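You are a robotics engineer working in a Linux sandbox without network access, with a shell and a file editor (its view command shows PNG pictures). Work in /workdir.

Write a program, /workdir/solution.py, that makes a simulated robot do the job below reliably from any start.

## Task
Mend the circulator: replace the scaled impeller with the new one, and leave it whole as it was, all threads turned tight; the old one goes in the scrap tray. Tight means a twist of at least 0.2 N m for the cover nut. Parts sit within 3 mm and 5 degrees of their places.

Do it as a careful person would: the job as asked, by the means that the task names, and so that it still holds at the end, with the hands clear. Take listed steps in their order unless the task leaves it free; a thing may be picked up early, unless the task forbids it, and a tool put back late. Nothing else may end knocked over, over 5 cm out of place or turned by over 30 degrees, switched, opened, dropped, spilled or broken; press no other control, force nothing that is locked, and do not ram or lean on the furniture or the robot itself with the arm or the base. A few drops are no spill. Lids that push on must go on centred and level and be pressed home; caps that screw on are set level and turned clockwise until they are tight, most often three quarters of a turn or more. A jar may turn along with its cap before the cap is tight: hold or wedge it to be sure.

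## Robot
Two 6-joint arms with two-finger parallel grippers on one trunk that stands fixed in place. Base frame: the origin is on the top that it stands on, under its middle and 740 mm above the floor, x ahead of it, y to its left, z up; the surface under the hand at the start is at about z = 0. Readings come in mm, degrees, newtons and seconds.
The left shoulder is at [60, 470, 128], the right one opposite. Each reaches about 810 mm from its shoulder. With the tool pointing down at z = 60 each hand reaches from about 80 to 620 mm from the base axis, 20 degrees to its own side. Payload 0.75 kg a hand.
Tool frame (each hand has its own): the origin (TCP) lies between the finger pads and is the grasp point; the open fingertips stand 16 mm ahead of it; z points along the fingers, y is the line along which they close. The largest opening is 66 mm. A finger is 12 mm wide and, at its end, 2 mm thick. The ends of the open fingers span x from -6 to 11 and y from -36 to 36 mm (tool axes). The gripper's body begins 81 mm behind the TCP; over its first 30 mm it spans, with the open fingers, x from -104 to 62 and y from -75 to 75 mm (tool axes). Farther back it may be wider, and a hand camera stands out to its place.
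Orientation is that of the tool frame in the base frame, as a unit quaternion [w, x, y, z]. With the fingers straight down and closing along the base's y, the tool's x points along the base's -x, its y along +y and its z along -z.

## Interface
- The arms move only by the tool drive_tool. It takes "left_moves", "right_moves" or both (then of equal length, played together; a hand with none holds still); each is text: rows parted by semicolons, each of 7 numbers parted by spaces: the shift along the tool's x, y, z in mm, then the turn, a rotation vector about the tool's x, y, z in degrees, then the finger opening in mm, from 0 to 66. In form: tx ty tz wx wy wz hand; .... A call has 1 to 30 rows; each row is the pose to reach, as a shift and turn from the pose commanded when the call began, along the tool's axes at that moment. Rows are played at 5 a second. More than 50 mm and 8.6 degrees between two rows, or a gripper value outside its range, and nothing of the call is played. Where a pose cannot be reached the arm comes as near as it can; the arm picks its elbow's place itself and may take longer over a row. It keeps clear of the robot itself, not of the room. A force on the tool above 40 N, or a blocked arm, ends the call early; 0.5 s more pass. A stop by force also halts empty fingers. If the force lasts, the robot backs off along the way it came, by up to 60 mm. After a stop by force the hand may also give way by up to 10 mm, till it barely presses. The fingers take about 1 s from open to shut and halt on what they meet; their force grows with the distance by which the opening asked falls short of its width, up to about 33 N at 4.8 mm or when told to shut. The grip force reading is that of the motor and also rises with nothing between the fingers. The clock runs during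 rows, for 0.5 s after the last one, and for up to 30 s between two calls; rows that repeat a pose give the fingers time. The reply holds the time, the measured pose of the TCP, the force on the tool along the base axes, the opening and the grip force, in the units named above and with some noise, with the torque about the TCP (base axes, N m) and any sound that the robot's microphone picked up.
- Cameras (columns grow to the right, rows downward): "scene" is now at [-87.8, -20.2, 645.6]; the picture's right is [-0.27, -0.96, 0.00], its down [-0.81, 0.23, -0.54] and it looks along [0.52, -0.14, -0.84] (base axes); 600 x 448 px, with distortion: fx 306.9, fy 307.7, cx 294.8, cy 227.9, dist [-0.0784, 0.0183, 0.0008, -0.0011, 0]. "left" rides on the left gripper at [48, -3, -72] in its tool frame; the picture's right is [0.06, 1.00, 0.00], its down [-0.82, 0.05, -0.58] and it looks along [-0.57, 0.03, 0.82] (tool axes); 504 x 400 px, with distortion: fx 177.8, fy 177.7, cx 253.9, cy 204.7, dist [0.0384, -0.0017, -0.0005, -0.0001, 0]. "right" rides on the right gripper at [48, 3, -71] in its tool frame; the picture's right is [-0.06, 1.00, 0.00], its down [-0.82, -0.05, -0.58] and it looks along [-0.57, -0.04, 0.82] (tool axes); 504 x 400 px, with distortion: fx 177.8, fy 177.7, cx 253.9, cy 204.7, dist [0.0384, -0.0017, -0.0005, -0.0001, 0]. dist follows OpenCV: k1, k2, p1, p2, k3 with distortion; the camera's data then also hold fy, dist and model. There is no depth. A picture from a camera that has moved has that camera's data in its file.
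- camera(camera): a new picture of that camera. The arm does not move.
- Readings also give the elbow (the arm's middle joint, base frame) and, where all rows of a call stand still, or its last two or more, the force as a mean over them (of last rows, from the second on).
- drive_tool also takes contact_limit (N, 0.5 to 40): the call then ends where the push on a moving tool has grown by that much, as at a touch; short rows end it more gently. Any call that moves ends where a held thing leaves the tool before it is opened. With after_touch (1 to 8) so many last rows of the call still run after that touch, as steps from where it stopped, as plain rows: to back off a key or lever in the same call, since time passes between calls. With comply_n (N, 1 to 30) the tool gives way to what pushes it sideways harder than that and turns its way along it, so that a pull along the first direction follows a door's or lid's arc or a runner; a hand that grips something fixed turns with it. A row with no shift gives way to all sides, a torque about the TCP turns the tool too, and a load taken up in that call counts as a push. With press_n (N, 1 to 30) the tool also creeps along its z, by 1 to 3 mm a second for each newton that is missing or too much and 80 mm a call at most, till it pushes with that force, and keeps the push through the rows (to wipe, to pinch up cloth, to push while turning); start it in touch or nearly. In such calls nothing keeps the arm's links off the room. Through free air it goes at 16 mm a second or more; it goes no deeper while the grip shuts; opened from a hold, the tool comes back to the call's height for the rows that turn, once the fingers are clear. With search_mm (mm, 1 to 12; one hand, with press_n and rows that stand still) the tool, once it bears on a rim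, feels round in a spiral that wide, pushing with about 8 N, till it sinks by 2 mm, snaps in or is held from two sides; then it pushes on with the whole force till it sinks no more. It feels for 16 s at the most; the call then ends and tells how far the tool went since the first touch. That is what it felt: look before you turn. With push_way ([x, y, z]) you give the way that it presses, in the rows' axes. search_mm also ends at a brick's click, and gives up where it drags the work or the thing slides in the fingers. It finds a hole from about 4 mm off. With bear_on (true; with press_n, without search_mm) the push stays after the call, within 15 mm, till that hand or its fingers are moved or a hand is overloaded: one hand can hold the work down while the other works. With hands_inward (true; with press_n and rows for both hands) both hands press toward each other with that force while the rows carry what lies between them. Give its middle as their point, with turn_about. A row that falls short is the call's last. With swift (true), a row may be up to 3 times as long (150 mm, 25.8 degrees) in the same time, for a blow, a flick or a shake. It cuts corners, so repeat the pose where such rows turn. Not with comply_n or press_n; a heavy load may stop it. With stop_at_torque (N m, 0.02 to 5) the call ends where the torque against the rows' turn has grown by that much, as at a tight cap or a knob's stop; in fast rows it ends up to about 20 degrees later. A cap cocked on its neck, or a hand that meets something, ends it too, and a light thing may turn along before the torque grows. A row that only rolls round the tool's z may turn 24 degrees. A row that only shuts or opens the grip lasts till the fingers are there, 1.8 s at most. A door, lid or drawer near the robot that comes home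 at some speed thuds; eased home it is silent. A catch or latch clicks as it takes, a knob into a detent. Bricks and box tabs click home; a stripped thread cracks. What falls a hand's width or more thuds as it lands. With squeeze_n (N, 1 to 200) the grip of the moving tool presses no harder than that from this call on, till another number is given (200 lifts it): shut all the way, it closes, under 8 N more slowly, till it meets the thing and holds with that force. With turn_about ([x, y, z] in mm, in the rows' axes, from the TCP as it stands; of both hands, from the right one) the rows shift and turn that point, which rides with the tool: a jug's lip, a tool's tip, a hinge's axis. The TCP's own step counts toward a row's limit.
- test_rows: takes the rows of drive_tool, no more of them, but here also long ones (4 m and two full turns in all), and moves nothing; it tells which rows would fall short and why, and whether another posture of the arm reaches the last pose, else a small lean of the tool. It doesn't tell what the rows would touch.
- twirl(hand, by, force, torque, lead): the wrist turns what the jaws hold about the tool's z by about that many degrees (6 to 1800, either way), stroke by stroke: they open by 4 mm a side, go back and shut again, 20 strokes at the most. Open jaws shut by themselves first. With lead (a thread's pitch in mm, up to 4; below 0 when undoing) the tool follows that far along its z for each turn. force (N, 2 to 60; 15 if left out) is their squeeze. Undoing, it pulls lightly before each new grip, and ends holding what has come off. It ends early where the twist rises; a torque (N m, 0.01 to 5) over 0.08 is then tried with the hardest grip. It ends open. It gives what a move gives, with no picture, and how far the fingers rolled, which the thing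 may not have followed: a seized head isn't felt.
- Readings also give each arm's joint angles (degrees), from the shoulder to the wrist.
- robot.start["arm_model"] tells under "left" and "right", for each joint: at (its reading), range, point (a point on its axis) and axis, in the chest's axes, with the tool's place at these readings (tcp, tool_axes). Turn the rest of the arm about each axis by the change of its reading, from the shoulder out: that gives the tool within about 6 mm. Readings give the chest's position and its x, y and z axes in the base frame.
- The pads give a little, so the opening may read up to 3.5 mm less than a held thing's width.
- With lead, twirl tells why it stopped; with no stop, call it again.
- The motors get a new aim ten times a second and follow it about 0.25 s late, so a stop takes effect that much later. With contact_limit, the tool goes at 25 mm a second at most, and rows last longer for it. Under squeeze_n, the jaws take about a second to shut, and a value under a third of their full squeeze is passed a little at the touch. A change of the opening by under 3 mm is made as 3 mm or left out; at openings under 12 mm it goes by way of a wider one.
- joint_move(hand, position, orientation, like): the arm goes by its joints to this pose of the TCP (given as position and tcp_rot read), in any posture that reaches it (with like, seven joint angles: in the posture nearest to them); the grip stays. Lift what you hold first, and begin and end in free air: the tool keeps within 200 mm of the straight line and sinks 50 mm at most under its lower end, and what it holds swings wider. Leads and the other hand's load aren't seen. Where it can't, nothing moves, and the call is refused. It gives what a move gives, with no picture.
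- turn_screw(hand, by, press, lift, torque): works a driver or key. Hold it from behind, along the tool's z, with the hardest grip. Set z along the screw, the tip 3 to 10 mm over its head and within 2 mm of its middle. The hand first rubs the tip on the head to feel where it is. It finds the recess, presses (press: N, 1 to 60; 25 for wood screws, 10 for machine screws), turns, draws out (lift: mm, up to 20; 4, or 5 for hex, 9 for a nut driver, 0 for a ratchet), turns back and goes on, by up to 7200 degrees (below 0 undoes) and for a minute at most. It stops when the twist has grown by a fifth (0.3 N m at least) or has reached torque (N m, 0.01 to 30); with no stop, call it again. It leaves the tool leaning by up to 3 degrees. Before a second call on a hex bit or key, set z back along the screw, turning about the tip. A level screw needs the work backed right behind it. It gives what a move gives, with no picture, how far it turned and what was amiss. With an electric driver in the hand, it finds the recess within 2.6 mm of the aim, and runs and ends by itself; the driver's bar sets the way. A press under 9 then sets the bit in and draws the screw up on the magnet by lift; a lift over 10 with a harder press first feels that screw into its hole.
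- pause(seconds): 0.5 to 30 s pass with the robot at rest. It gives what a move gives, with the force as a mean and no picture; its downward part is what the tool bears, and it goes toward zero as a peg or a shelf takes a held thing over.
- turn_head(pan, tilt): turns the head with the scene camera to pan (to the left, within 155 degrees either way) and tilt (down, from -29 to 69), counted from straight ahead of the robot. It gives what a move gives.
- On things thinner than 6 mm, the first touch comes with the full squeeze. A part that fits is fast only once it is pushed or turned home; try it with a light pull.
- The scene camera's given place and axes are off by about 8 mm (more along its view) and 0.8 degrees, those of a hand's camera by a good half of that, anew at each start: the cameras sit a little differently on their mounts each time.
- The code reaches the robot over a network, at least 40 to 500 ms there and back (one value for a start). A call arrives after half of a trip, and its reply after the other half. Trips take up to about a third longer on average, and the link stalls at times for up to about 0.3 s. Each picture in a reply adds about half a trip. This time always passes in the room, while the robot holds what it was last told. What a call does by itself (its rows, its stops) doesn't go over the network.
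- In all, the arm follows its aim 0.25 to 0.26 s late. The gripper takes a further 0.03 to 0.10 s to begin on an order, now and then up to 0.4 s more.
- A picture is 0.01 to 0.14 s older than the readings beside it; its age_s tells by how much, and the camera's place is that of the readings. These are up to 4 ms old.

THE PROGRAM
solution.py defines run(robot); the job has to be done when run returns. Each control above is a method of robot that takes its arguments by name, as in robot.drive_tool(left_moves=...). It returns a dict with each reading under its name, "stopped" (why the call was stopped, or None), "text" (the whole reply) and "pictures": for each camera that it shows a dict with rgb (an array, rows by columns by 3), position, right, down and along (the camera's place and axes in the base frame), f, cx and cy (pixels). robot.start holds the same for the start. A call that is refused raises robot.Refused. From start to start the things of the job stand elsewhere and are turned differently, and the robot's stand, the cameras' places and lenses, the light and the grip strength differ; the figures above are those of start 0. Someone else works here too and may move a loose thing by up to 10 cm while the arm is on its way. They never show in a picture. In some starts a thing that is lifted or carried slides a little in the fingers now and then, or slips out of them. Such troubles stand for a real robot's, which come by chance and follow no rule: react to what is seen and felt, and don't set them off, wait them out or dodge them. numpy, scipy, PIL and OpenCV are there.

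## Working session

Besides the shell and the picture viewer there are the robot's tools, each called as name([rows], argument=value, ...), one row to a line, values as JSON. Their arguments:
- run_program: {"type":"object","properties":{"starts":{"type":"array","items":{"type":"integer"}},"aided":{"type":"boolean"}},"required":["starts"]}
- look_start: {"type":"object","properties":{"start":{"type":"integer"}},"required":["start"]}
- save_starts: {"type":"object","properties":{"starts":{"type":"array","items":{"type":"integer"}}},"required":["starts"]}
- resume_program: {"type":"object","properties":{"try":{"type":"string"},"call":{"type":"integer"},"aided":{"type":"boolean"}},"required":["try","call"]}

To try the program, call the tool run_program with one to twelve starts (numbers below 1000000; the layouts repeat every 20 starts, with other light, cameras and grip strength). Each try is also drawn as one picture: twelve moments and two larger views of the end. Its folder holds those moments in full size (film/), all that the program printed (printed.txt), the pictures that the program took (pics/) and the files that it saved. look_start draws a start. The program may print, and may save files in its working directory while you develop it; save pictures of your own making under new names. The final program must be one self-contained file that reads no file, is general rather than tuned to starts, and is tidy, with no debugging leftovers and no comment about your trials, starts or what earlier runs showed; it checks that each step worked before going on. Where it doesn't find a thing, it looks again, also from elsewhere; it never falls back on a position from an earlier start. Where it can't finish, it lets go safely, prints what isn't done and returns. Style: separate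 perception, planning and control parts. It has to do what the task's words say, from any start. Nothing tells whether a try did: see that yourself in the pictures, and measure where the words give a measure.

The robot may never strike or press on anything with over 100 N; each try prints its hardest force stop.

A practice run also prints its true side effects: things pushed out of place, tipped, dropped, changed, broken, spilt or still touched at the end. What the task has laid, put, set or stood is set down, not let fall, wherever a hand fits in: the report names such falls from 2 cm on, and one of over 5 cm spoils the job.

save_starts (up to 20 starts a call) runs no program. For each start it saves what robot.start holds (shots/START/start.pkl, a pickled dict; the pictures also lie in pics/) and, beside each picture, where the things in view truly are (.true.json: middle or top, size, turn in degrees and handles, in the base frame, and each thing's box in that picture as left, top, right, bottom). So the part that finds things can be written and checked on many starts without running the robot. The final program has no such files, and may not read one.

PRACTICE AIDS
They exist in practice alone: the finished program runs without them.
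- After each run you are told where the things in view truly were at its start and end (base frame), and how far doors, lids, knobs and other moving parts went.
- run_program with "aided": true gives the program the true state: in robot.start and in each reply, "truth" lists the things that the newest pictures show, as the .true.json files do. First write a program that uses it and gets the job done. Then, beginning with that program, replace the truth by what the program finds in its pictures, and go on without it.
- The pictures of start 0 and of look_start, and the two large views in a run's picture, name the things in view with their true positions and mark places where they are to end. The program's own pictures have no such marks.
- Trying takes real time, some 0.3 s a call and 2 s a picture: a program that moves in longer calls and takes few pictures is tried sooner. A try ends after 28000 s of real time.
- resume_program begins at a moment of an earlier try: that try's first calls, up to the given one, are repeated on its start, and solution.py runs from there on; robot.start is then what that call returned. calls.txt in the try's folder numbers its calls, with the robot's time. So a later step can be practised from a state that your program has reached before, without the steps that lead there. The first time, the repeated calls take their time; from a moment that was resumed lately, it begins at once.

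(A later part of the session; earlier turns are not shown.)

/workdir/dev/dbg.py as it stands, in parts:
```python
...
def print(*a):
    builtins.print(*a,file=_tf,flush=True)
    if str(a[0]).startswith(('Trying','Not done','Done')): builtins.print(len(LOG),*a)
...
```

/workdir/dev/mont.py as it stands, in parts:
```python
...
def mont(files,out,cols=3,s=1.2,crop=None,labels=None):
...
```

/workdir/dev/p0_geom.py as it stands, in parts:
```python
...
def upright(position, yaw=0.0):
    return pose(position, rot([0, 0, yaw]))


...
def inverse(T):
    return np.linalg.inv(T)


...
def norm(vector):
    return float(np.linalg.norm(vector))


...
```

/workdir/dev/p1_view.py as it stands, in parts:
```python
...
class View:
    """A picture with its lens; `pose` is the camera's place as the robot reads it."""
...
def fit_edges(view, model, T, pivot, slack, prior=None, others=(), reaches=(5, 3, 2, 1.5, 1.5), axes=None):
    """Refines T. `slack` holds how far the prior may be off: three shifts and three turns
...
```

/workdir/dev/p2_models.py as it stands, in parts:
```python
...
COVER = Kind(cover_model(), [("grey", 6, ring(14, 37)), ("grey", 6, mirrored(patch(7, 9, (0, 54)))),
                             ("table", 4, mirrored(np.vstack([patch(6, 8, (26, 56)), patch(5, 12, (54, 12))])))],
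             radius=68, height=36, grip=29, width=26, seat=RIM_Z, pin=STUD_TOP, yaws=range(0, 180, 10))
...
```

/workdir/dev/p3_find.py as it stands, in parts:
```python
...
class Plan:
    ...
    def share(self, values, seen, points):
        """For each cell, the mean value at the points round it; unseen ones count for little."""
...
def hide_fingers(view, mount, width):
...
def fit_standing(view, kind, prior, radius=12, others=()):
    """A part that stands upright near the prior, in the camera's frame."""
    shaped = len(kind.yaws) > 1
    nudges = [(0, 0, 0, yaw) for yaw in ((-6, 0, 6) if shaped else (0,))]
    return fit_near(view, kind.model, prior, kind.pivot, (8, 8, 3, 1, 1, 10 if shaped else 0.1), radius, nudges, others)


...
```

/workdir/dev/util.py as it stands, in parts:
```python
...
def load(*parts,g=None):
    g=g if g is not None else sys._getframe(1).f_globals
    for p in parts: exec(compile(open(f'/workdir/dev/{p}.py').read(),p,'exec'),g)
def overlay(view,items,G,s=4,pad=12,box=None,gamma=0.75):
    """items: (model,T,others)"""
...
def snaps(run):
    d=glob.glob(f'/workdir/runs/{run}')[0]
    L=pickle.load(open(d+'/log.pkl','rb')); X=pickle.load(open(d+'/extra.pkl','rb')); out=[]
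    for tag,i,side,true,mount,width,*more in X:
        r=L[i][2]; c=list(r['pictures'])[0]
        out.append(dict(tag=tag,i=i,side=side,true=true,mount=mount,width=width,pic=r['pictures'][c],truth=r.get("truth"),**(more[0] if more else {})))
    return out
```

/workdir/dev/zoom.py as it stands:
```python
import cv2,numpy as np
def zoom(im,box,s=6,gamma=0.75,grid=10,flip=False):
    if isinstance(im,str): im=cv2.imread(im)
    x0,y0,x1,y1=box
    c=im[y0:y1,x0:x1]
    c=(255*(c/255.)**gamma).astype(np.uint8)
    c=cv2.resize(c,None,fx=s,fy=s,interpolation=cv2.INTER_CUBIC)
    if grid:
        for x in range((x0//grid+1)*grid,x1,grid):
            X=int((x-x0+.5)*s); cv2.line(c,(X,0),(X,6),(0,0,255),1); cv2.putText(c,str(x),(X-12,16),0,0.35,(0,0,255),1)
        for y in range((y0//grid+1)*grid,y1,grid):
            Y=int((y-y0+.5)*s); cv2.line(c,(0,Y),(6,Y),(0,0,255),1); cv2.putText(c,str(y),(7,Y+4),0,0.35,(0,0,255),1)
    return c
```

```bash
cd /workdir/dev; cat > v3.py <<'E'
from util import *
load('p0_geom','p1_view','p2_models','p3_find','p4_plan')
ims=[]
for d in sorted(glob.glob('/workdir/runs/011_*')):
    run=d.split('/')[-1]; S=snaps(run)
    for a,s in enumerate(S[:-1]):
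        name,where,place=s['parts'][2]; nxt=S[a+1]
        v=None; cam=s['true']@inverse(s['mount'])
        if where=='hand' and s['tag'] in('sight_pump','set_down'): T=s['mount']@(nxt['hold'] if nxt['hold'] is not None else s['hold']); kind='held'
        elif where=='pump' and s['tag']=='find_in_pump' and s['parts'][0][1]!='pump' and s['parts'][1][1]!='pump': T=inverse(cam)@place; kind='seat'
        elif where=='table' and s['tag']=='sight_part' and norm(place[:2,3]-s['true'][:2,3])<20: T=inverse(cam)@place; kind='table'
        else: continue
        v=View(s['pic']); hide_fingers(v,s['mount'],s['width'])
        f=fit_standing(v,COVER,T,12)
        out=[]
        for yaw in (0,12,30,60,90,120,150):
            g=fit_edges(v,COVER.model,f.T@upright((0,0,0),yaw),COVER.pivot,(1,1,1,.5,.5,3))
            out.append(f'{g.share("ear"):.2f}/{(g.labels=="ear").sum():3d}')
        print(run[4:],s['i'],kind,f'{f.score:.2f}',' '.join(out))
        if run=='011_start7' and s['i'] in(359,386,341) or run in('011_start5','011_start2') and kind=='seat' or run=='011_start12' and kind=='held' and len(ims)<1: ims.append(overlay(v,[(COVER.model,f.T,[])],globals(),s=-620,pad=40))
mont(ims,'/workdir/tmp/a.png',3,1)
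E
python3 v3.py
```

```text
start1 186 held 0.79 0.74/ 68 0.16/ 66 0.02/ 52 0.00/ 60 0.01/ 81 0.12/ 64 0.04/ 52
start1 200 table 0.87 0.78/ 90 0.13/ 91 0.03/ 64 0.00/ 87 0.04/ 98 0.00/104 0.07/ 57
start1 314 table 0.11 0.07/ 59 0.03/ 59 0.03/ 88 0.07/104 0.08/104 0.02/ 57 0.12/101
start1 324 table 0.82 0.81/ 87 0.13/ 87 0.03/ 96 0.00/ 66 0.01/104 0.01/ 65 0.06/ 94
start1 340 held 0.84 0.90/ 77 0.11/ 77 0.03/ 56 0.02/ 52 0.09/ 76 0.22/ 52 0.03/ 61
start1 343 held 0.80 0.85/ 77 0.13/ 77 0.05/ 58 0.04/ 52 0.09/ 76 0.22/ 52 0.05/ 60
start1 366 seat 0.85 0.70/ 89 0.23/ 89 0.06/102 0.00/ 54 0.10/ 97 0.09/ 56 0.04/ 91
start11 176 held 0.74 0.77/ 80 0.22/ 76 0.09/ 52 0.00/ 64 0.02/104 0.01/ 65 0.02/ 52
start11 189 table 0.82 0.74/103 0.16/ 91 0.09/ 64 0.05/ 89 0.04/104 0.04/ 96 0.04/ 55
start11 300 table 0.84 0.73/104 0.12/104 0.05/ 74 0.04/ 96 0.09/104 0.03/ 88 0.03/ 66
start11 313 held 0.74 0.69/ 69 0.23/ 71 0.15/ 52 0.05/ 62 0.09/104 0.11/ 72 0.06/ 52
start11 315 held 0.73 0.77/ 69 0.19/ 72 0.15/ 52 0.06/ 64 0.17/104 0.06/ 67 0.02/ 52
start11 337 seat 0.86 0.85/ 97 0.23/ 95 0.08/ 64 0.13/ 88 0.11/104 0.06/ 96 0.07/ 54
start12 179 held 0.77 0.67/ 80 0.14/ 75 0.06/ 52 0.00/ 64 0.00/ 89 0.01/ 69 0.02/ 52
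start12 191 table 0.76 0.57/ 90 0.18/ 88 0.05/ 60 0.03/ 89 0.01/104 0.10/104 0.04/ 53
start12 341 table 0.76 0.60/ 96 0.18/ 76 0.00/ 57 0.03/104 0.08/104 0.01/ 78 0.07/ 72
start12 353 held 0.77 0.90/ 69 0.13/ 61 0.06/ 52 0.03/ 84 0.24/ 89 0.07/ 57 0.07/ 52
start12 356 held 0.78 0.86/ 69 0.13/ 52 0.04/ 52 0.05/ 80 0.16/ 89 0.03/ 57 0.13/ 52
start12 382 seat 0.87 0.84/ 89 0.15/ 66 0.05/ 59 0.11/104 0.17/104 0.04/ 77 0.15/ 66
start13 184 held 0.78 0.87/ 84 0.16/ 78 0.04/ 52 0.00/ 66 0.07/104 0.00/ 64 0.04/ 52
start13 199 table 0.81 0.84/104 0.18/ 91 0.12/ 64 0.04/ 93 0.00/104 0.01/ 88 0.09/ 64
start13 274 table 0.83 0.75/104 0.19/104 0.04/ 79 0.04/ 99 0.00/104 0.04/ 79 0.02/ 81
start13 287 held 0.79 0.86/ 85 0.27/ 80 0.09/ 52 0.21/ 66 0.17/104 0.08/ 64 0.06/ 52
start13 289 held 0.82 0.90/ 85 0.17/ 78 0.07/ 52 0.17/ 67 0.13/104 0.06/ 65 0.02/ 52
start13 308 seat 0.82 0.72/104 0.14/ 91 0.09/ 64 0.13/ 90 0.11/104 0.18/ 89 0.10/ 58
start2 191 held 0.88 0.86/ 70 0.17/ 64 0.02/ 52 0.00/ 64 0.00/ 88 0.00/ 66 0.04/ 52
start2 206 table 0.84 0.71/ 88 0.11/ 77 0.00/ 53 0.00/102 0.00/104 0.00/ 93 0.00/ 52
start2 285 table 0.82 0.71/104 0.13/ 91 0.01/ 65 0.01/ 96 0.03/104 0.04/ 89 0.05/ 62
start2 298 held 0.79 0.76/ 68 0.27/ 68 0.04/ 52 0.06/ 64 0.06/ 88 0.03/ 70 0.06/ 52
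start2 302 held 0.77 0.74/ 68 0.13/ 68 0.06/ 52 0.03/ 64 0.03/ 88 0.03/ 68 0.02/ 52
start2 322 seat 0.89 0.74/ 88 0.13/ 83 0.04/ 52 0.11/ 92 0.08/104 0.07/104 0.05/ 54
start5 158 held 0.85 0.92/ 74 0.12/ 64 0.02/ 52 0.00/ 66 0.00/104 0.01/ 65 0.02/ 52
start5 171 table 0.90 0.95/102 0.18/ 88 0.02/ 55 0.00/ 89 0.00/104 0.00/ 91 0.08/ 57
start5 258 table 0.84 0.70/ 65 0.10/ 58 0.00/ 88 0.03/104 0.00/ 93 0.00/ 64 0.11/104
start5 270 held 0.85 0.85/ 52 0.15/ 52 0.04/ 65 0.09/104 0.08/ 71 0.04/ 52 0.01/ 68
start5 272 held 0.81 0.89/ 52 0.15/ 52 0.06/ 65 0.08/104 0.08/ 69 0.06/ 52 0.08/ 72
start5 291 seat 0.88 0.81/ 56 0.15/ 59 0.03/ 88 0.07/104 0.20/104 0.04/ 54 0.05/102
start6 177 held 0.86 0.91/ 74 0.15/ 64 0.13/ 52 0.03/ 66 0.03/ 89 0.00/ 65 0.00/ 52
start6 194 table 0.87 0.77/100 0.15/ 89 0.00/ 54 0.08/104 0.00/104 0.06/ 88 0.02/ 55
start6 276 table 0.89 0.88/104 0.11/104 0.06/ 81 0.00/ 91 0.01/104 0.02/ 99 0.06/ 65
start6 289 held 0.84 0.86/ 75 0.20/ 79 0.06/ 52 0.06/ 61 0.14/ 89 0.09/ 72 0.13/ 52
start6 291 held 0.78 0.87/ 75 0.28/ 80 0.06/ 52 0.02/ 60 0.13/ 89 0.08/ 72 0.04/ 52
start6 311 seat 0.85 0.76/ 92 0.18/ 91 0.06/ 64 0.12/ 91 0.05/104 0.05/104 0.04/ 54
start7 238 held 0.88 0.78/ 63 0.11/ 64 0.04/ 52 0.06/ 75 0.07/ 88 0.00/ 60 0.04/ 52
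start7 251 table 0.84 0.77/ 95 0.20/ 77 0.02/ 55 0.03/104 0.04/104 0.01/ 88 0.03/ 64
start7 341 table 0.86 0.71/ 57 0.08/ 73 0.04/104 0.00/104 0.01/ 78 0.06/ 67 0.11/ 97
start7 359 held 0.51 0.15/ 52 0.02/ 53 0.04/ 66 0.10/ 78 0.18/ 49 0.06/ 64 0.38/ 90
start7 362 held 0.48 0.13/ 52 0.05/ 55 0.11/ 72 0.08/ 70 0.08/ 51 0.09/ 66 0.27/ 82
start7 386 seat 0.71 0.38/ 61 0.04/ 65 0.07/ 96 0.11/ 86 0.17/ 73 0.04/ 73 0.87/103
start8 180 held 0.79 0.76/ 72 0.23/ 63 0.13/ 52 0.00/ 66 0.04/ 89 0.00/ 66 0.02/ 52
start8 193 table 0.85 0.73/ 96 0.18/ 80 0.06/ 52 0.05/ 96 0.02/104 0.09/ 92 0.02/ 52
start8 306 table 0.85 0.78/104 0.15/ 90 0.06/ 63 0.04/101 0.07/104 0.09/ 91 0.07/ 59
start8 320 held 0.79 0.78/ 66 0.18/ 60 0.07/ 52 0.08/ 62 0.19/ 91 0.17/ 74 0.13/ 52
start8 322 held 0.80 0.79/ 66 0.26/ 60 0.15/ 52 0.06/ 65 0.18/ 91 0.15/ 71 0.11/ 52
start8 342 seat 0.87 0.78/ 91 0.17/ 79 0.07/ 52 0.16/ 91 0.12/104 0.14/101 0.04/ 54
start9 172 held 0.74 0.72/ 77 0.15/ 71 0.02/ 52 0.00/ 63 0.00/104 0.00/ 72 0.00/ 52
start9 186 table 0.79 0.58/ 99 0.13/ 90 0.05/ 62 0.00/ 88 0.08/104 0.03/104 0.04/ 55
start9 343 table 0.82 0.64/104 0.09/104 0.04/ 71 0.02/ 97 0.02/104 0.01/ 90 0.07/ 74
start9 355 held 0.77 0.84/ 91 0.19/ 78 0.02/ 52 0.03/ 66 0.13/104 0.09/ 66 0.04/ 52
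start9 357 held 0.77 0.82/ 91 0.23/ 78 0.07/ 52 0.04/ 65 0.09/104 0.10/ 65 0.02/ 52
start9 380 seat 0.88 0.80/104 0.14/ 90 0.03/ 61 0.08/ 89 0.15/104 0.11/ 91 0.06/ 64
```

View /workdir/tmp/a.png

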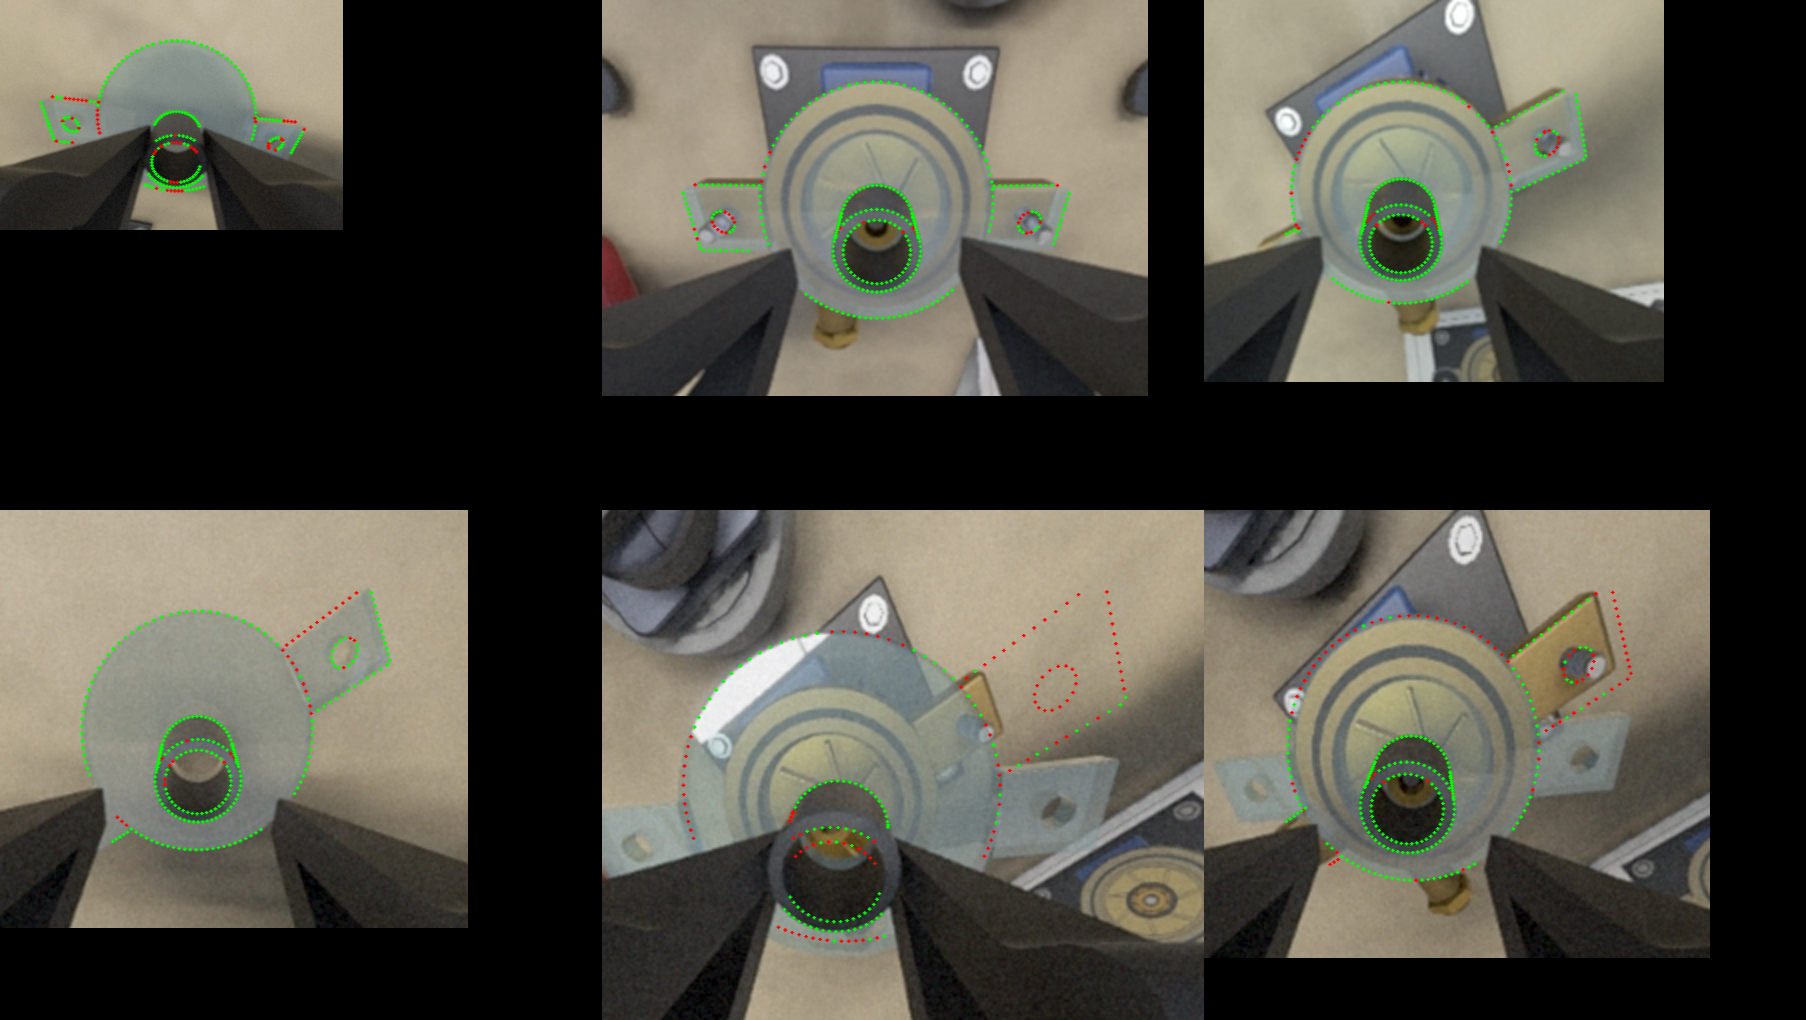

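```bash
cd /workdir/dev; cat mk.sh; wc -l p[0-9]_*.py dbg.py; cat p0_geom.py p1_view.py p2_models.py
```

```text
cd /workdir; cat dev/p[0-9]_*.py dev/dbg.py $( [ -n "$1" ] && echo dev/$1.py ) > solution.py; python3 -m py_compile solution.py
   87 p0_geom.py
  244 p1_view.py
  151 p2_models.py
  170 p3_find.py
  218 p4_plan.py
  202 p5_ctl.py
  518 p6_job.py
   80 dbg.py
 1670 total
import cv2
import numpy as np
from scipy.spatial.transform import Rotation

# ======================================================================================
# Geometry. Poses are 4x4 matrices, lengths are in mm and angles in degrees.
# ======================================================================================

UP = np.array([0.0, 0.0, 1.0])
FINGERS_DOWN = np.diag([-1.0, 1.0, -1.0])


def rot(vector):
    return Rotation.from_rotvec(np.radians(vector)).as_matrix()


def rot_vector(matrix):
    return np.degrees(Rotation.from_matrix(matrix).as_rotvec())


def pose(position=(0, 0, 0), rotation=None):
    T = np.eye(4)
    T[:3, 3] = position
    if rotation is not None:
        T[:3, :3] = rotation
    return T


def upright(position, yaw=0.0):
    return pose(position, rot([0, 0, yaw]))


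def pointing_down(position, yaw):
    return pose(position, rot([0, 0, yaw]) @ FINGERS_DOWN)


def inverse(T):
    return np.linalg.inv(T)


def rigid(T):
    """T without the rounding errors that long products leave in it."""
    return pose(T[:3, 3], Rotation.from_matrix(T[:3, :3]).as_matrix())


def apply(T, points):
    return np.asarray(points, float) @ T[:3, :3].T + T[:3, 3]


def shifted(T, shift):
    return pose(T[:3, 3] + shift, T[:3, :3])


def turned(T, turn, about):
    """T turned by a rotation vector about a point, both in T's parent frame."""
    R = rot(turn)
    return pose(R @ (T[:3, 3] - about) + about, R @ T[:3, :3])


def difference(a, b):
    """The shift and turn that take pose b to pose a."""
    return np.r_[a[:3, 3] - b[:3, 3], rot_vector(a[:3, :3] @ b[:3, :3].T)]


def yaw_of(T):
    """Heading of an upright thing or of a hand that points down (both keep y level)."""
    return np.degrees(np.arctan2(-T[0, 1], T[1, 1]))


def wrap(angle, period=360.0):
    return (angle + period / 2) % period - period / 2


def norm(vector):
    return float(np.linalg.norm(vector))


def angle_between(a, b):
    return np.degrees(np.arctan2(norm(np.cross(a, b)), np.dot(a, b)))


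def turn_onto(a, b):
    """The smallest rotation vector that takes direction a to direction b."""
    axis = np.cross(a, b)
    return axis / max(norm(axis), 1e-9) * angle_between(a, b)


# ======================================================================================
# Perception, part 1: pictures, wire models, and fitting a model's edges to a picture.
# ======================================================================================

class View:
    """A picture with its lens; `pose` is the camera's place as the robot reads it."""

    def __init__(self, picture):
        self.rgb = np.ascontiguousarray(picture["rgb"])
        self.height, self.width = self.rgb.shape[:2]
        axes = np.array([picture["right"], picture["down"], picture["along"]], float).T
        self.pose = pose(picture["position"], Rotation.from_matrix(axes).as_matrix())
        self.focal = np.array([picture["f"], picture.get("fy", picture["f"])], float)
        self.centre = np.array([picture["cx"], picture["cy"]], float)
        self.dist = np.array(picture.get("dist", np.zeros(5)), float)
        self.hidden = np.zeros((self.height, self.width), bool)
        tone = np.sqrt(self.rgb.astype(np.float32) / 255 + 0.02)
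        self.tone = cv2.GaussianBlur(tone, (0, 0), 0.7)
        self.grad_x = cv2.Sobel(self.tone, cv2.CV_32F, 1, 0, scale=1 / 8)
        self.grad_y = cv2.Sobel(self.tone, cv2.CV_32F, 0, 1, scale=1 / 8)

    def project(self, points):
        """Pixels of points in the camera's frame."""
        depth = np.maximum(points[..., 2], 1.0)
        x, y = np.clip(points[..., 0] / depth, -2.5, 2.5), np.clip(points[..., 1] / depth, -2.5, 2.5)
        k1, k2, p1, p2, k3 = self.dist
        r2 = x * x + y * y
        held = np.minimum(r2, 4.0)
        gain = 1 + held * (k1 + held * (k2 + held * k3))
        u = x * gain + 2 * p1 * x * y + p2 * (r2 + 2 * x * x)
        v = y * gain + p1 * (r2 + 2 * y * y) + 2 * p2 * x * y
        return np.stack([u, v], -1) * self.focal + self.centre

    def rays(self, pixels):
        """Directions in the camera's frame through pixels."""
        ideal = (np.asarray(pixels, float).reshape(-1, 2) - self.centre) / self.focal
        flat = cv2.undistortPoints(ideal[:, None], np.eye(3), self.dist)[:, 0]
        return np.c_[flat, np.ones(len(flat))]

    def hide(self, polygon):
        mask = cv2.fillPoly(np.zeros(self.hidden.shape, np.uint8), [np.round(polygon).astype(np.int32)], 1)
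        self.hidden |= cv2.dilate(mask, np.ones((7, 7), np.uint8)) > 0

    def shows(self, pixels, border=3):
        u, v = np.round(pixels[..., 0]).astype(int), np.round(pixels[..., 1]).astype(int)
        inside = (u >= border) & (u < self.width - border) & (v >= border) & (v < self.height - border)
        return inside & ~self.hidden[np.clip(v, 0, self.height - 1), np.clip(u, 0, self.width - 1)]

    def sample(self, image, pixels):
        grid = np.asarray(pixels, np.float32)
        flat = grid.reshape(-1, grid.shape[-2], 2)
        values = cv2.remap(image, flat[..., 0], flat[..., 1], cv2.INTER_LINEAR,
                           borderMode=cv2.BORDER_REPLICATE)
        return values.reshape(grid.shape[:-1] + image.shape[2:])

    def edge_strength(self, pixels, normals):
        """Colour contrast across each normal, less what runs along the edge."""
        gx, gy = self.sample(self.grad_x, pixels), self.sample(self.grad_y, pixels)
        nx, ny = normals[..., 0, None], normals[..., 1, None]
        across = np.linalg.norm(gx * nx + gy * ny, axis=-1)
        along = np.linalg.norm(gy * nx - gx * ny, axis=-1)
        return across, along


class Model:
    """Edges that a thing shows, and the upright solids that hide them. An edge with a `drop`
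    tops a wall of that height; only the wall's outline counts, so on the near side its foot."""

    def __init__(self):
        self.points, self.tangents = np.zeros((0, 3)), np.zeros((0, 3))
        self.drops, self.labels = np.zeros(0), np.zeros(0, object)
        self.cylinders, self.boxes, self.flanks = [], [], []

    def circle(self, label, centre, radius, step=1.5, drop=0.0):
        a = np.linspace(0, 2 * np.pi, max(12, int(2 * np.pi * round(radius) / step)), endpoint=False)
        ring = np.c_[np.cos(a), np.sin(a), 0 * a]
        self._add(label, centre + radius * ring, np.cross(UP, ring), drop)

    def path(self, label, corners, count, drop=0.0):
        """Straight edges through the corners, counter-clockwise as seen from above."""
        share = (np.arange(count)[:, None] + 0.5) / count
        corners = np.array(corners, float)
        for start, end in zip(corners[:-1], corners[1:]):
            way = (end - start) / norm(end - start)
            self._add(label, start + share * (end - start), np.tile(way, (count, 1)), drop)

    def rectangle(self, label, low, high, z, count, drop=0.0):
        (x0, y0), (x1, y1) = low, high
        self.path(label, [(x0, y0, z), (x1, y0, z), (x1, y1, z), (x0, y1, z), (x0, y0, z)], count, drop)

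    def cylinder(self, xy, radius, z0, z1, flank=None):
        """A solid; with a label for `flank`, its two upright outline edges are fitted too."""
        self.cylinders.append((xy[0], xy[1], radius, z0, z1))
        if flank:
            self.flanks.append((flank, xy[0], xy[1], radius, z0, z1))

    def box(self, low, high):
        self.boxes.append((np.array(low, float), np.array(high, float)))

    def include(self, other, at):
        """Adds another model's edges and round solids, shifted to a point."""
        x, y, z = at
        self._add(other.labels, other.points + at, other.tangents, other.drops)
        self.cylinders += [(a + x, b + y, radius, z0 + z, z1 + z) for a, b, radius, z0, z1 in other.cylinders]

    def _add(self, label, points, tangents, drop):
        self.points, self.tangents = np.vstack([self.points, points]), np.vstack([self.tangents, tangents])
        self.drops = np.r_[self.drops, np.full(len(points), drop)]
        self.labels = np.r_[self.labels, np.full(len(points), label, object)]

    def edges(self, eye):
        """All edge points, with tangents and labels, for an eye in the model's frame."""
        facing = ((eye - self.points) * np.cross(self.tangents, UP)).sum(1) > 0
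        points, tangents, labels = [self.points - np.outer(self.drops * facing, UP)], [self.tangents], [self.labels]
        for label, x, y, radius, z0, z1 in self.flanks:
            away = eye[:2] - (x, y)
            spread = np.arccos(min(1.0, radius / max(norm(away), 1e-6)))
            heights = np.linspace(z0, z1, max(2, round((z1 - z0) / 2.5)) + 2)[1:-1]
            for a in np.arctan2(away[1], away[0]) + np.array([-spread, spread]):
                points.append((x + radius * np.cos(a), y + radius * np.sin(a), 0) + np.outer(heights, UP))
                tangents.append(np.tile(UP, (len(heights), 1)))
                labels.append(np.full(len(heights), label, object))
        return np.vstack(points), np.vstack(tangents), np.concatenate(labels)

    def blocks(self, eye, points, margin=-0.15):
        """Which points lie behind one of the solids, each grown by the margin."""
        ray = eye - points
        ray = np.where(np.abs(ray) < 1e-9, 1e-9, ray)
        blocked = np.zeros(len(points), bool)
        square = ray[:, 0] ** 2 + ray[:, 1] ** 2
        for x, y, radius, z0, z1 in self.cylinders:
            off = points[:, :2] - (x, y)
            half = (off * ray[:, :2]).sum(1)
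            root = half ** 2 - square * ((off ** 2).sum(1) - (radius + margin) ** 2)
            reach = np.sqrt(np.maximum(root, 0))
            a, b = (z0 - margin - points[:, 2]) / ray[:, 2], (z1 + margin - points[:, 2]) / ray[:, 2]
            enter = np.maximum(np.maximum((-half - reach) / square, np.minimum(a, b)), 0)
            leave = np.minimum(np.minimum((-half + reach) / square, np.maximum(a, b)), 1)
            blocked |= (root > 0) & (enter < leave)
        for low, high in self.boxes:
            a, b = (low - margin - points) / ray, (high + margin - points) / ray
            blocked |= np.maximum(np.minimum(a, b).max(1), 0) < np.minimum(np.maximum(a, b).min(1), 1)
        return blocked


def visible_edges(view, model, T, others=()):
    """The model's edges in sight at the pose T (camera from model); `others` may hide them."""
    eye = inverse(T)[:3, 3]
    points, tangents, labels = model.edges(eye)
    seen = apply(T, points)
    keep = ~model.blocks(eye, points) & view.shows(view.project(seen)) & (seen[:, 2] > 15)
    for other, place in others:
        back = inverse(place)
        keep &= ~other.blocks(back[:3, 3], apply(back, seen), margin=1.5)
    return points[keep], tangents[keep], labels[keep]


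def edge_pixels(view, T, points, tangents):
    seen = apply(T, points)
    pixels = view.project(seen)
    along = view.project(seen + 0.1 * tangents @ T[:3, :3].T) - pixels
    along /= np.maximum(np.linalg.norm(along, axis=1, keepdims=True), 1e-9)
    return pixels, np.c_[-along[:, 1], along[:, 0]]


EDGE_FLOOR = 0.012


def edge_offsets(view, pixels, normals, reach):
    """Offset along each normal to the likeliest edge within reach, and its weight."""
    steps = np.arange(-reach - 1, reach + 1.01, 0.5)
    across, along = view.edge_strength(pixels[:, None] + steps[:, None] * normals[:, None], normals[:, None])
    left, mid, right = across[:, :-2], across[:, 1:-1], across[:, 2:]
    peak = (mid >= left) & (mid > right) & (mid > EDGE_FLOOR) & (along[:, 1:-1] < 0.8 * mid)
    merit = peak * mid / (mid + 3 * EDGE_FLOOR) * np.exp(-0.5 * (steps[1:-1] / (0.6 * reach + 0.3)) ** 2)
    best, row = merit.argmax(1), np.arange(len(pixels))
    a, b, c = left[row, best], mid[row, best], right[row, best]
    offset = steps[1:-1][best] + 0.25 * (a - c) / np.minimum(a - 2 * b + c, -1e-9) * peak[row, best]
    return offset, peak[row, best] * b / (b + 2 * EDGE_FLOOR)


class Fit:
    """A model's pose in the camera's frame, and how well the picture bears it out."""

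    def __init__(self, T, hits=np.zeros(0, bool), labels=np.zeros(0, object), spread=np.eye(6) * 1e4):
        self.T, self.hits, self.labels, self.spread = T, hits, labels, spread
        self.count = int(hits.sum())
        self.score = self.count / (len(hits) + 5)

    def share(self, label):
        chosen = self.labels == label
        return self.hits[chosen].sum() / (chosen.sum() + 2)


def fit_edges(view, model, T, pivot, slack, prior=None, others=(), reaches=(5, 3, 2, 1.5, 1.5), axes=None):
    """Refines T. `slack` holds how far the prior may be off: three shifts and three turns
    about the pivot (a point of the model), along `axes` (by default the model's own)."""
    prior = T if prior is None else prior
    axes = prior[:3, :3] if axes is None else axes
    stiffness = np.diag(1 / np.square(slack))
    for reach in reaches:
        points, tangents, labels = visible_edges(view, model, T, others)
        if len(points) < 8:
            return Fit(T)
        pixels, normals = edge_pixels(view, T, points, tangents)
        offsets, weights = edge_offsets(view, pixels, normals, reach)
        targets = pixels + offsets[:, None] * normals
        for _ in range(3):
            seen, about = apply(T, points), apply(T, pivot)
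            pixels = view.project(seen)
            errors = ((targets - pixels) * normals).sum(1)
            slope = np.stack([((view.project(seen + 0.01 * e) - pixels) * normals).sum(1) / 0.01
                              for e in np.eye(3)], 1)
            jacobian = np.c_[slope @ axes, np.radians(np.cross(seen - about, slope)) @ axes]
            trust = 0.5 * weights / (1 + (errors / (0.3 * reach)) ** 2)
            drift = np.r_[(about - apply(prior, pivot)) @ axes, rot_vector(T[:3, :3] @ prior[:3, :3].T) @ axes]
            normal = jacobian.T @ (trust[:, None] * jacobian) + stiffness
            step = np.linalg.solve(normal, jacobian.T @ (trust * errors) - stiffness @ drift)
            T = shifted(turned(T, axes @ step[3:], about), axes @ step[:3])
    return Fit(T, (weights > 0) & (np.abs(errors) < 0.9), labels, np.linalg.inv(normal))


def best_shifts(view, model, T, pivot, radius, others=(), count=3):
    """Poses that slide T across the picture, up to `radius` pixels, to where edges agree best."""
    points, tangents, _ = visible_edges(view, model, T, others)
    if len(points) < 8:
        return []
    thin = max(1, len(points) // 160)
    pixels, normals = edge_pixels(view, T, points[::thin], tangents[::thin])
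    steps = np.arange(-radius, radius + 0.1, 1.5)
    grid = np.stack(np.meshgrid(steps, steps), -1).reshape(-1, 2)
    across, along = view.edge_strength(pixels[:, None] + grid, normals[:, None])
    merit = (np.maximum(across - along, 0) / (across + 2 * EDGE_FLOOR)).mean(0).astype(np.float32)
    merit = merit.reshape(len(steps), -1)
    peaks = np.flatnonzero(merit >= cv2.dilate(merit, np.ones((5, 5), np.uint8)))
    about = apply(T, pivot)
    middle = view.project(about)
    found = []
    for i in peaks[np.argsort(-merit.flat[peaks])][:count]:
        ray = view.rays(middle + grid[i])[0]
        found.append((merit.flat[i], turned(T, turn_onto(about, ray), np.zeros(3))))
    return found


# ======================================================================================
# Perception, part 2: the shapes and colours of the fingers, the circulator and its parts.
# The pump's frame stands on the table under the shaft, x towards the outlet, y along the
# studs. A part's frame lies in the middle of its underside.
# ======================================================================================

STUD_Y, STUD_TOP, SHAFT_TOP, RIM_Z = 56.0, 129.0, 112.0, 106.0
THREAD_PITCH, THREAD_LENGTH = 1.0, 6.0
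THREAD_ANGLE = 360 * THREAD_LENGTH / THREAD_PITCH
TRAY_HALF, TRAY_FLOOR, TRAY_RIM = np.array([70.0, 55.0]), 4.0, 30.0


def finger_corners(width, side):
    """The near and far corners of a fingertip, and a point up the edge from each."""
    corners = np.array([(15.57, 17.65, -20), (8.35, 0.42, 17.09), (-1.42, 0.03, 16.03), (-14.58, 3.72, -20)])
    return corners * (1, side, 1) + (0, side * width / 2, 0)


def finger_model(width):
    model = Model()
    for side in (1, -1):
        near_root, near, far, far_root = finger_corners(width, side)
        model.path("finger", [near, near_root], 30)
        model.path("finger", [near, far], 10)
        model.path("finger", [far, far_root], 30)
    return model


def add_ears(model, z, thickness):
    for side in (1, -1):
        corners = np.array([(10.9, 42, z), (10.9, 67.2, z), (-10.9, 67.2, z), (-10.9, 42, z)])
        model.path("ear", corners * (side, side, 1), 12, drop=thickness)


def pump_model():
    model = Model()
    model.rectangle("plate", (-55.6, -65.5), (55.6, 65.5), 3.7, 40, drop=3.7)
    for x in (44.5, -44.5):
        for y in (54.9, -54.9):
            model.circle("washer", (x, y, 4.6), 7.35, 2)
    model.cylinder((0, 0), 41, 5, 80)
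    model.box((-45.4, -22.1, 25), (-20, 22.1, 55))
    model.rectangle("terminal", (-45.4, -22.1), (-20, 22.1), 55, 10)
    model.box((20, -32, 84), (75, -8, RIM_Z - 1))
    model.cylinder((0, 0), 41.6, 81.7, RIM_Z, "housing")
    model.circle("housing", (0, 0, 81.7), 41.6, 2.5)
    for radius in (28.9, 33.1, 36.0, 41.6):
        model.circle("rim", (0, 0, RIM_Z), radius, 2.5)
    model.box((-10.9, -67, 96.3), (10.9, 67, 104.5))
    add_ears(model, 104.6, 8.4)
    model.circle("shaft", (0, 0, SHAFT_TOP), 2.75, 1)
    for side in (1, -1):
        model.circle("stud", (0, side * STUD_Y, STUD_TOP - 0.4), 2.0)
        model.cylinder((0, side * STUD_Y), 3.05, 113, STUD_TOP - 2, "stud")
    return model


def nut_model():
    model = Model()
    model.cylinder((0, 0), 13.5, 6.7, 14.5, "knurl")
    model.cylinder((0, 0), 12.6, 6.7, 16)
    model.cylinder((0, 0), 7.5, 0, 6.7)
    model.circle("top", (0, 0, 16), 12.6, 1.2)
    model.circle("knurl", (0, 0, 6.7), 13.5, 1.2)
    model.circle("bore", (0, 0, 16), 3.2, 1)
    return model


def cover_model():
    model = Model()
    model.cylinder((0, 0), 13.3, 8.6, 36, "pipe")
    for radius, z in ((13.3, 36), (10.25, 36), (13.3, 8.6)):
        model.circle("pipe", (0, 0, z), radius)
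    model.circle("glass", (0, 0, 8), 42, 2.5, drop=8)
    add_ears(model, 8, 8)
    for side in (1, -1):
        model.circle("ear", (0, side * STUD_Y, 8), 3.95)
    return model


def impeller_model():
    model = Model()
    model.cylinder((0, 0), 8.05, 10, 26, "hub")
    model.cylinder((0, 0), 25.8, 0.3, 3)
    model.circle("hub", (0, 0, 26), 8.05, 1.2)
    model.circle("bore", (0, 0, 26), 4.1, 1)
    model.circle("disc", (0, 0, 3.4), 26, 2, drop=3)
    return model


def patch(half_x, half_y, at=(0, 0), step=2.0):
    """Points that fill a rectangle."""
    x, y = np.meshgrid(*(np.linspace(-h, h, int(2 * h / step) + 1) for h in (half_x, half_y)))
    return np.c_[x.ravel(), y.ravel()] + at


def ring(inner, outer, at=(0, 0), step=2.0):
    points = patch(outer, outer, step=step)
    radius = np.hypot(*points.T)
    return points[(radius >= inner) & (radius <= outer)] + at


def band(inner, outer, step=2.0):
    """Points between two rectangles, given by their half sizes."""
    points = patch(*outer, step=step)
    return points[(np.abs(points) >= inner).any(1)]


def mirrored(points):
    return np.vstack([points * (x, y) for x in (1, -1) for y in (1, -1)])


# A thing's signs: which stuff shows at which height and where, as seen from above.
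PUMP_SIGNS = [("grey", 4, band((46, 56), (52, 62))), ("table", 0, band((64, 74), (74, 84))),
              ("blue", 50, ring(0, 45)), ("thing", RIM_Z, ring(0, 38)),
              ("thing", RIM_Z, mirrored(patch(6, 10, (0, STUD_Y))))]
OUTLET_SIGN = ("brass", 95, patch(10, 8, (64, -20)))
TRAY_SIGNS = [("red", TRAY_RIM, band(TRAY_HALF - 14, TRAY_HALF - 3)), ("red", TRAY_RIM, patch(*TRAY_HALF)),
              ("not red", TRAY_RIM, band(TRAY_HALF + 3, TRAY_HALF + 14))]
TRAY_YAWS = range(0, 180, 10)


class Kind:
    """A sort of part. `grip` is the height of the TCP over its underside when it is held and
    `width` the opening then; `seat` is the height of its underside in the pump, `pin` that of
    the tip of the shaft or stud that it goes on; `yaws` are the headings that differ."""

    def __init__(self, model, signs, radius, height, grip, width, seat, pin, yaws=(0,)):
        self.model, self.signs, self.radius, self.height = model, signs, radius, height
        self.grip, self.width, self.seat, self.pin, self.yaws = grip, width, seat, pin, yaws
        self.opening = width + 18
        self.pivot = UP * height / 2


NUT = Kind(nut_model(), [("grey", 14, ring(0, 10)), ("table", 8, ring(22, 30))],
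           radius=13, height=16, grip=21, width=24.5, seat=114, pin=STUD_TOP)
COVER = Kind(cover_model(), [("grey", 6, ring(14, 37)), ("grey", 6, mirrored(patch(7, 9, (0, 54)))),
                             ("table", 4, mirrored(np.vstack([patch(6, 8, (26, 56)), patch(5, 12, (54, 12))])))],
             radius=68, height=36, grip=29, width=26, seat=RIM_Z, pin=STUD_TOP, yaws=range(0, 180, 10))
NEW_IMPELLER = Kind(impeller_model(), [("brass", 6, ring(0, 22)), ("thing", 6, ring(14, 22)),
                                       ("table", 3, ring(33, 42))],
                    radius=26, height=26, grip=30, width=15, seat=92, pin=SHAFT_TOP)
OLD_IMPELLER = Kind(impeller_model(), [("grey", 6, ring(0, 14)), ("grey", 6, ring(14, 22)),
                                       ("not grey", 3, ring(33, 42))],
                    radius=26, height=26, grip=30, width=15, seat=92, pin=SHAFT_TOP)
BARE_PUMP, WHOLE_PUMP = pump_model(), pump_model()
WHOLE_PUMP.include(COVER.model, (0, 0, COVER.seat))
WHOLE_PUMP.include(NUT.model, (0, STUD_Y, NUT.seat))
WHOLE_PUMP.include(NUT.model, (0, -STUD_Y, NUT.seat))
```

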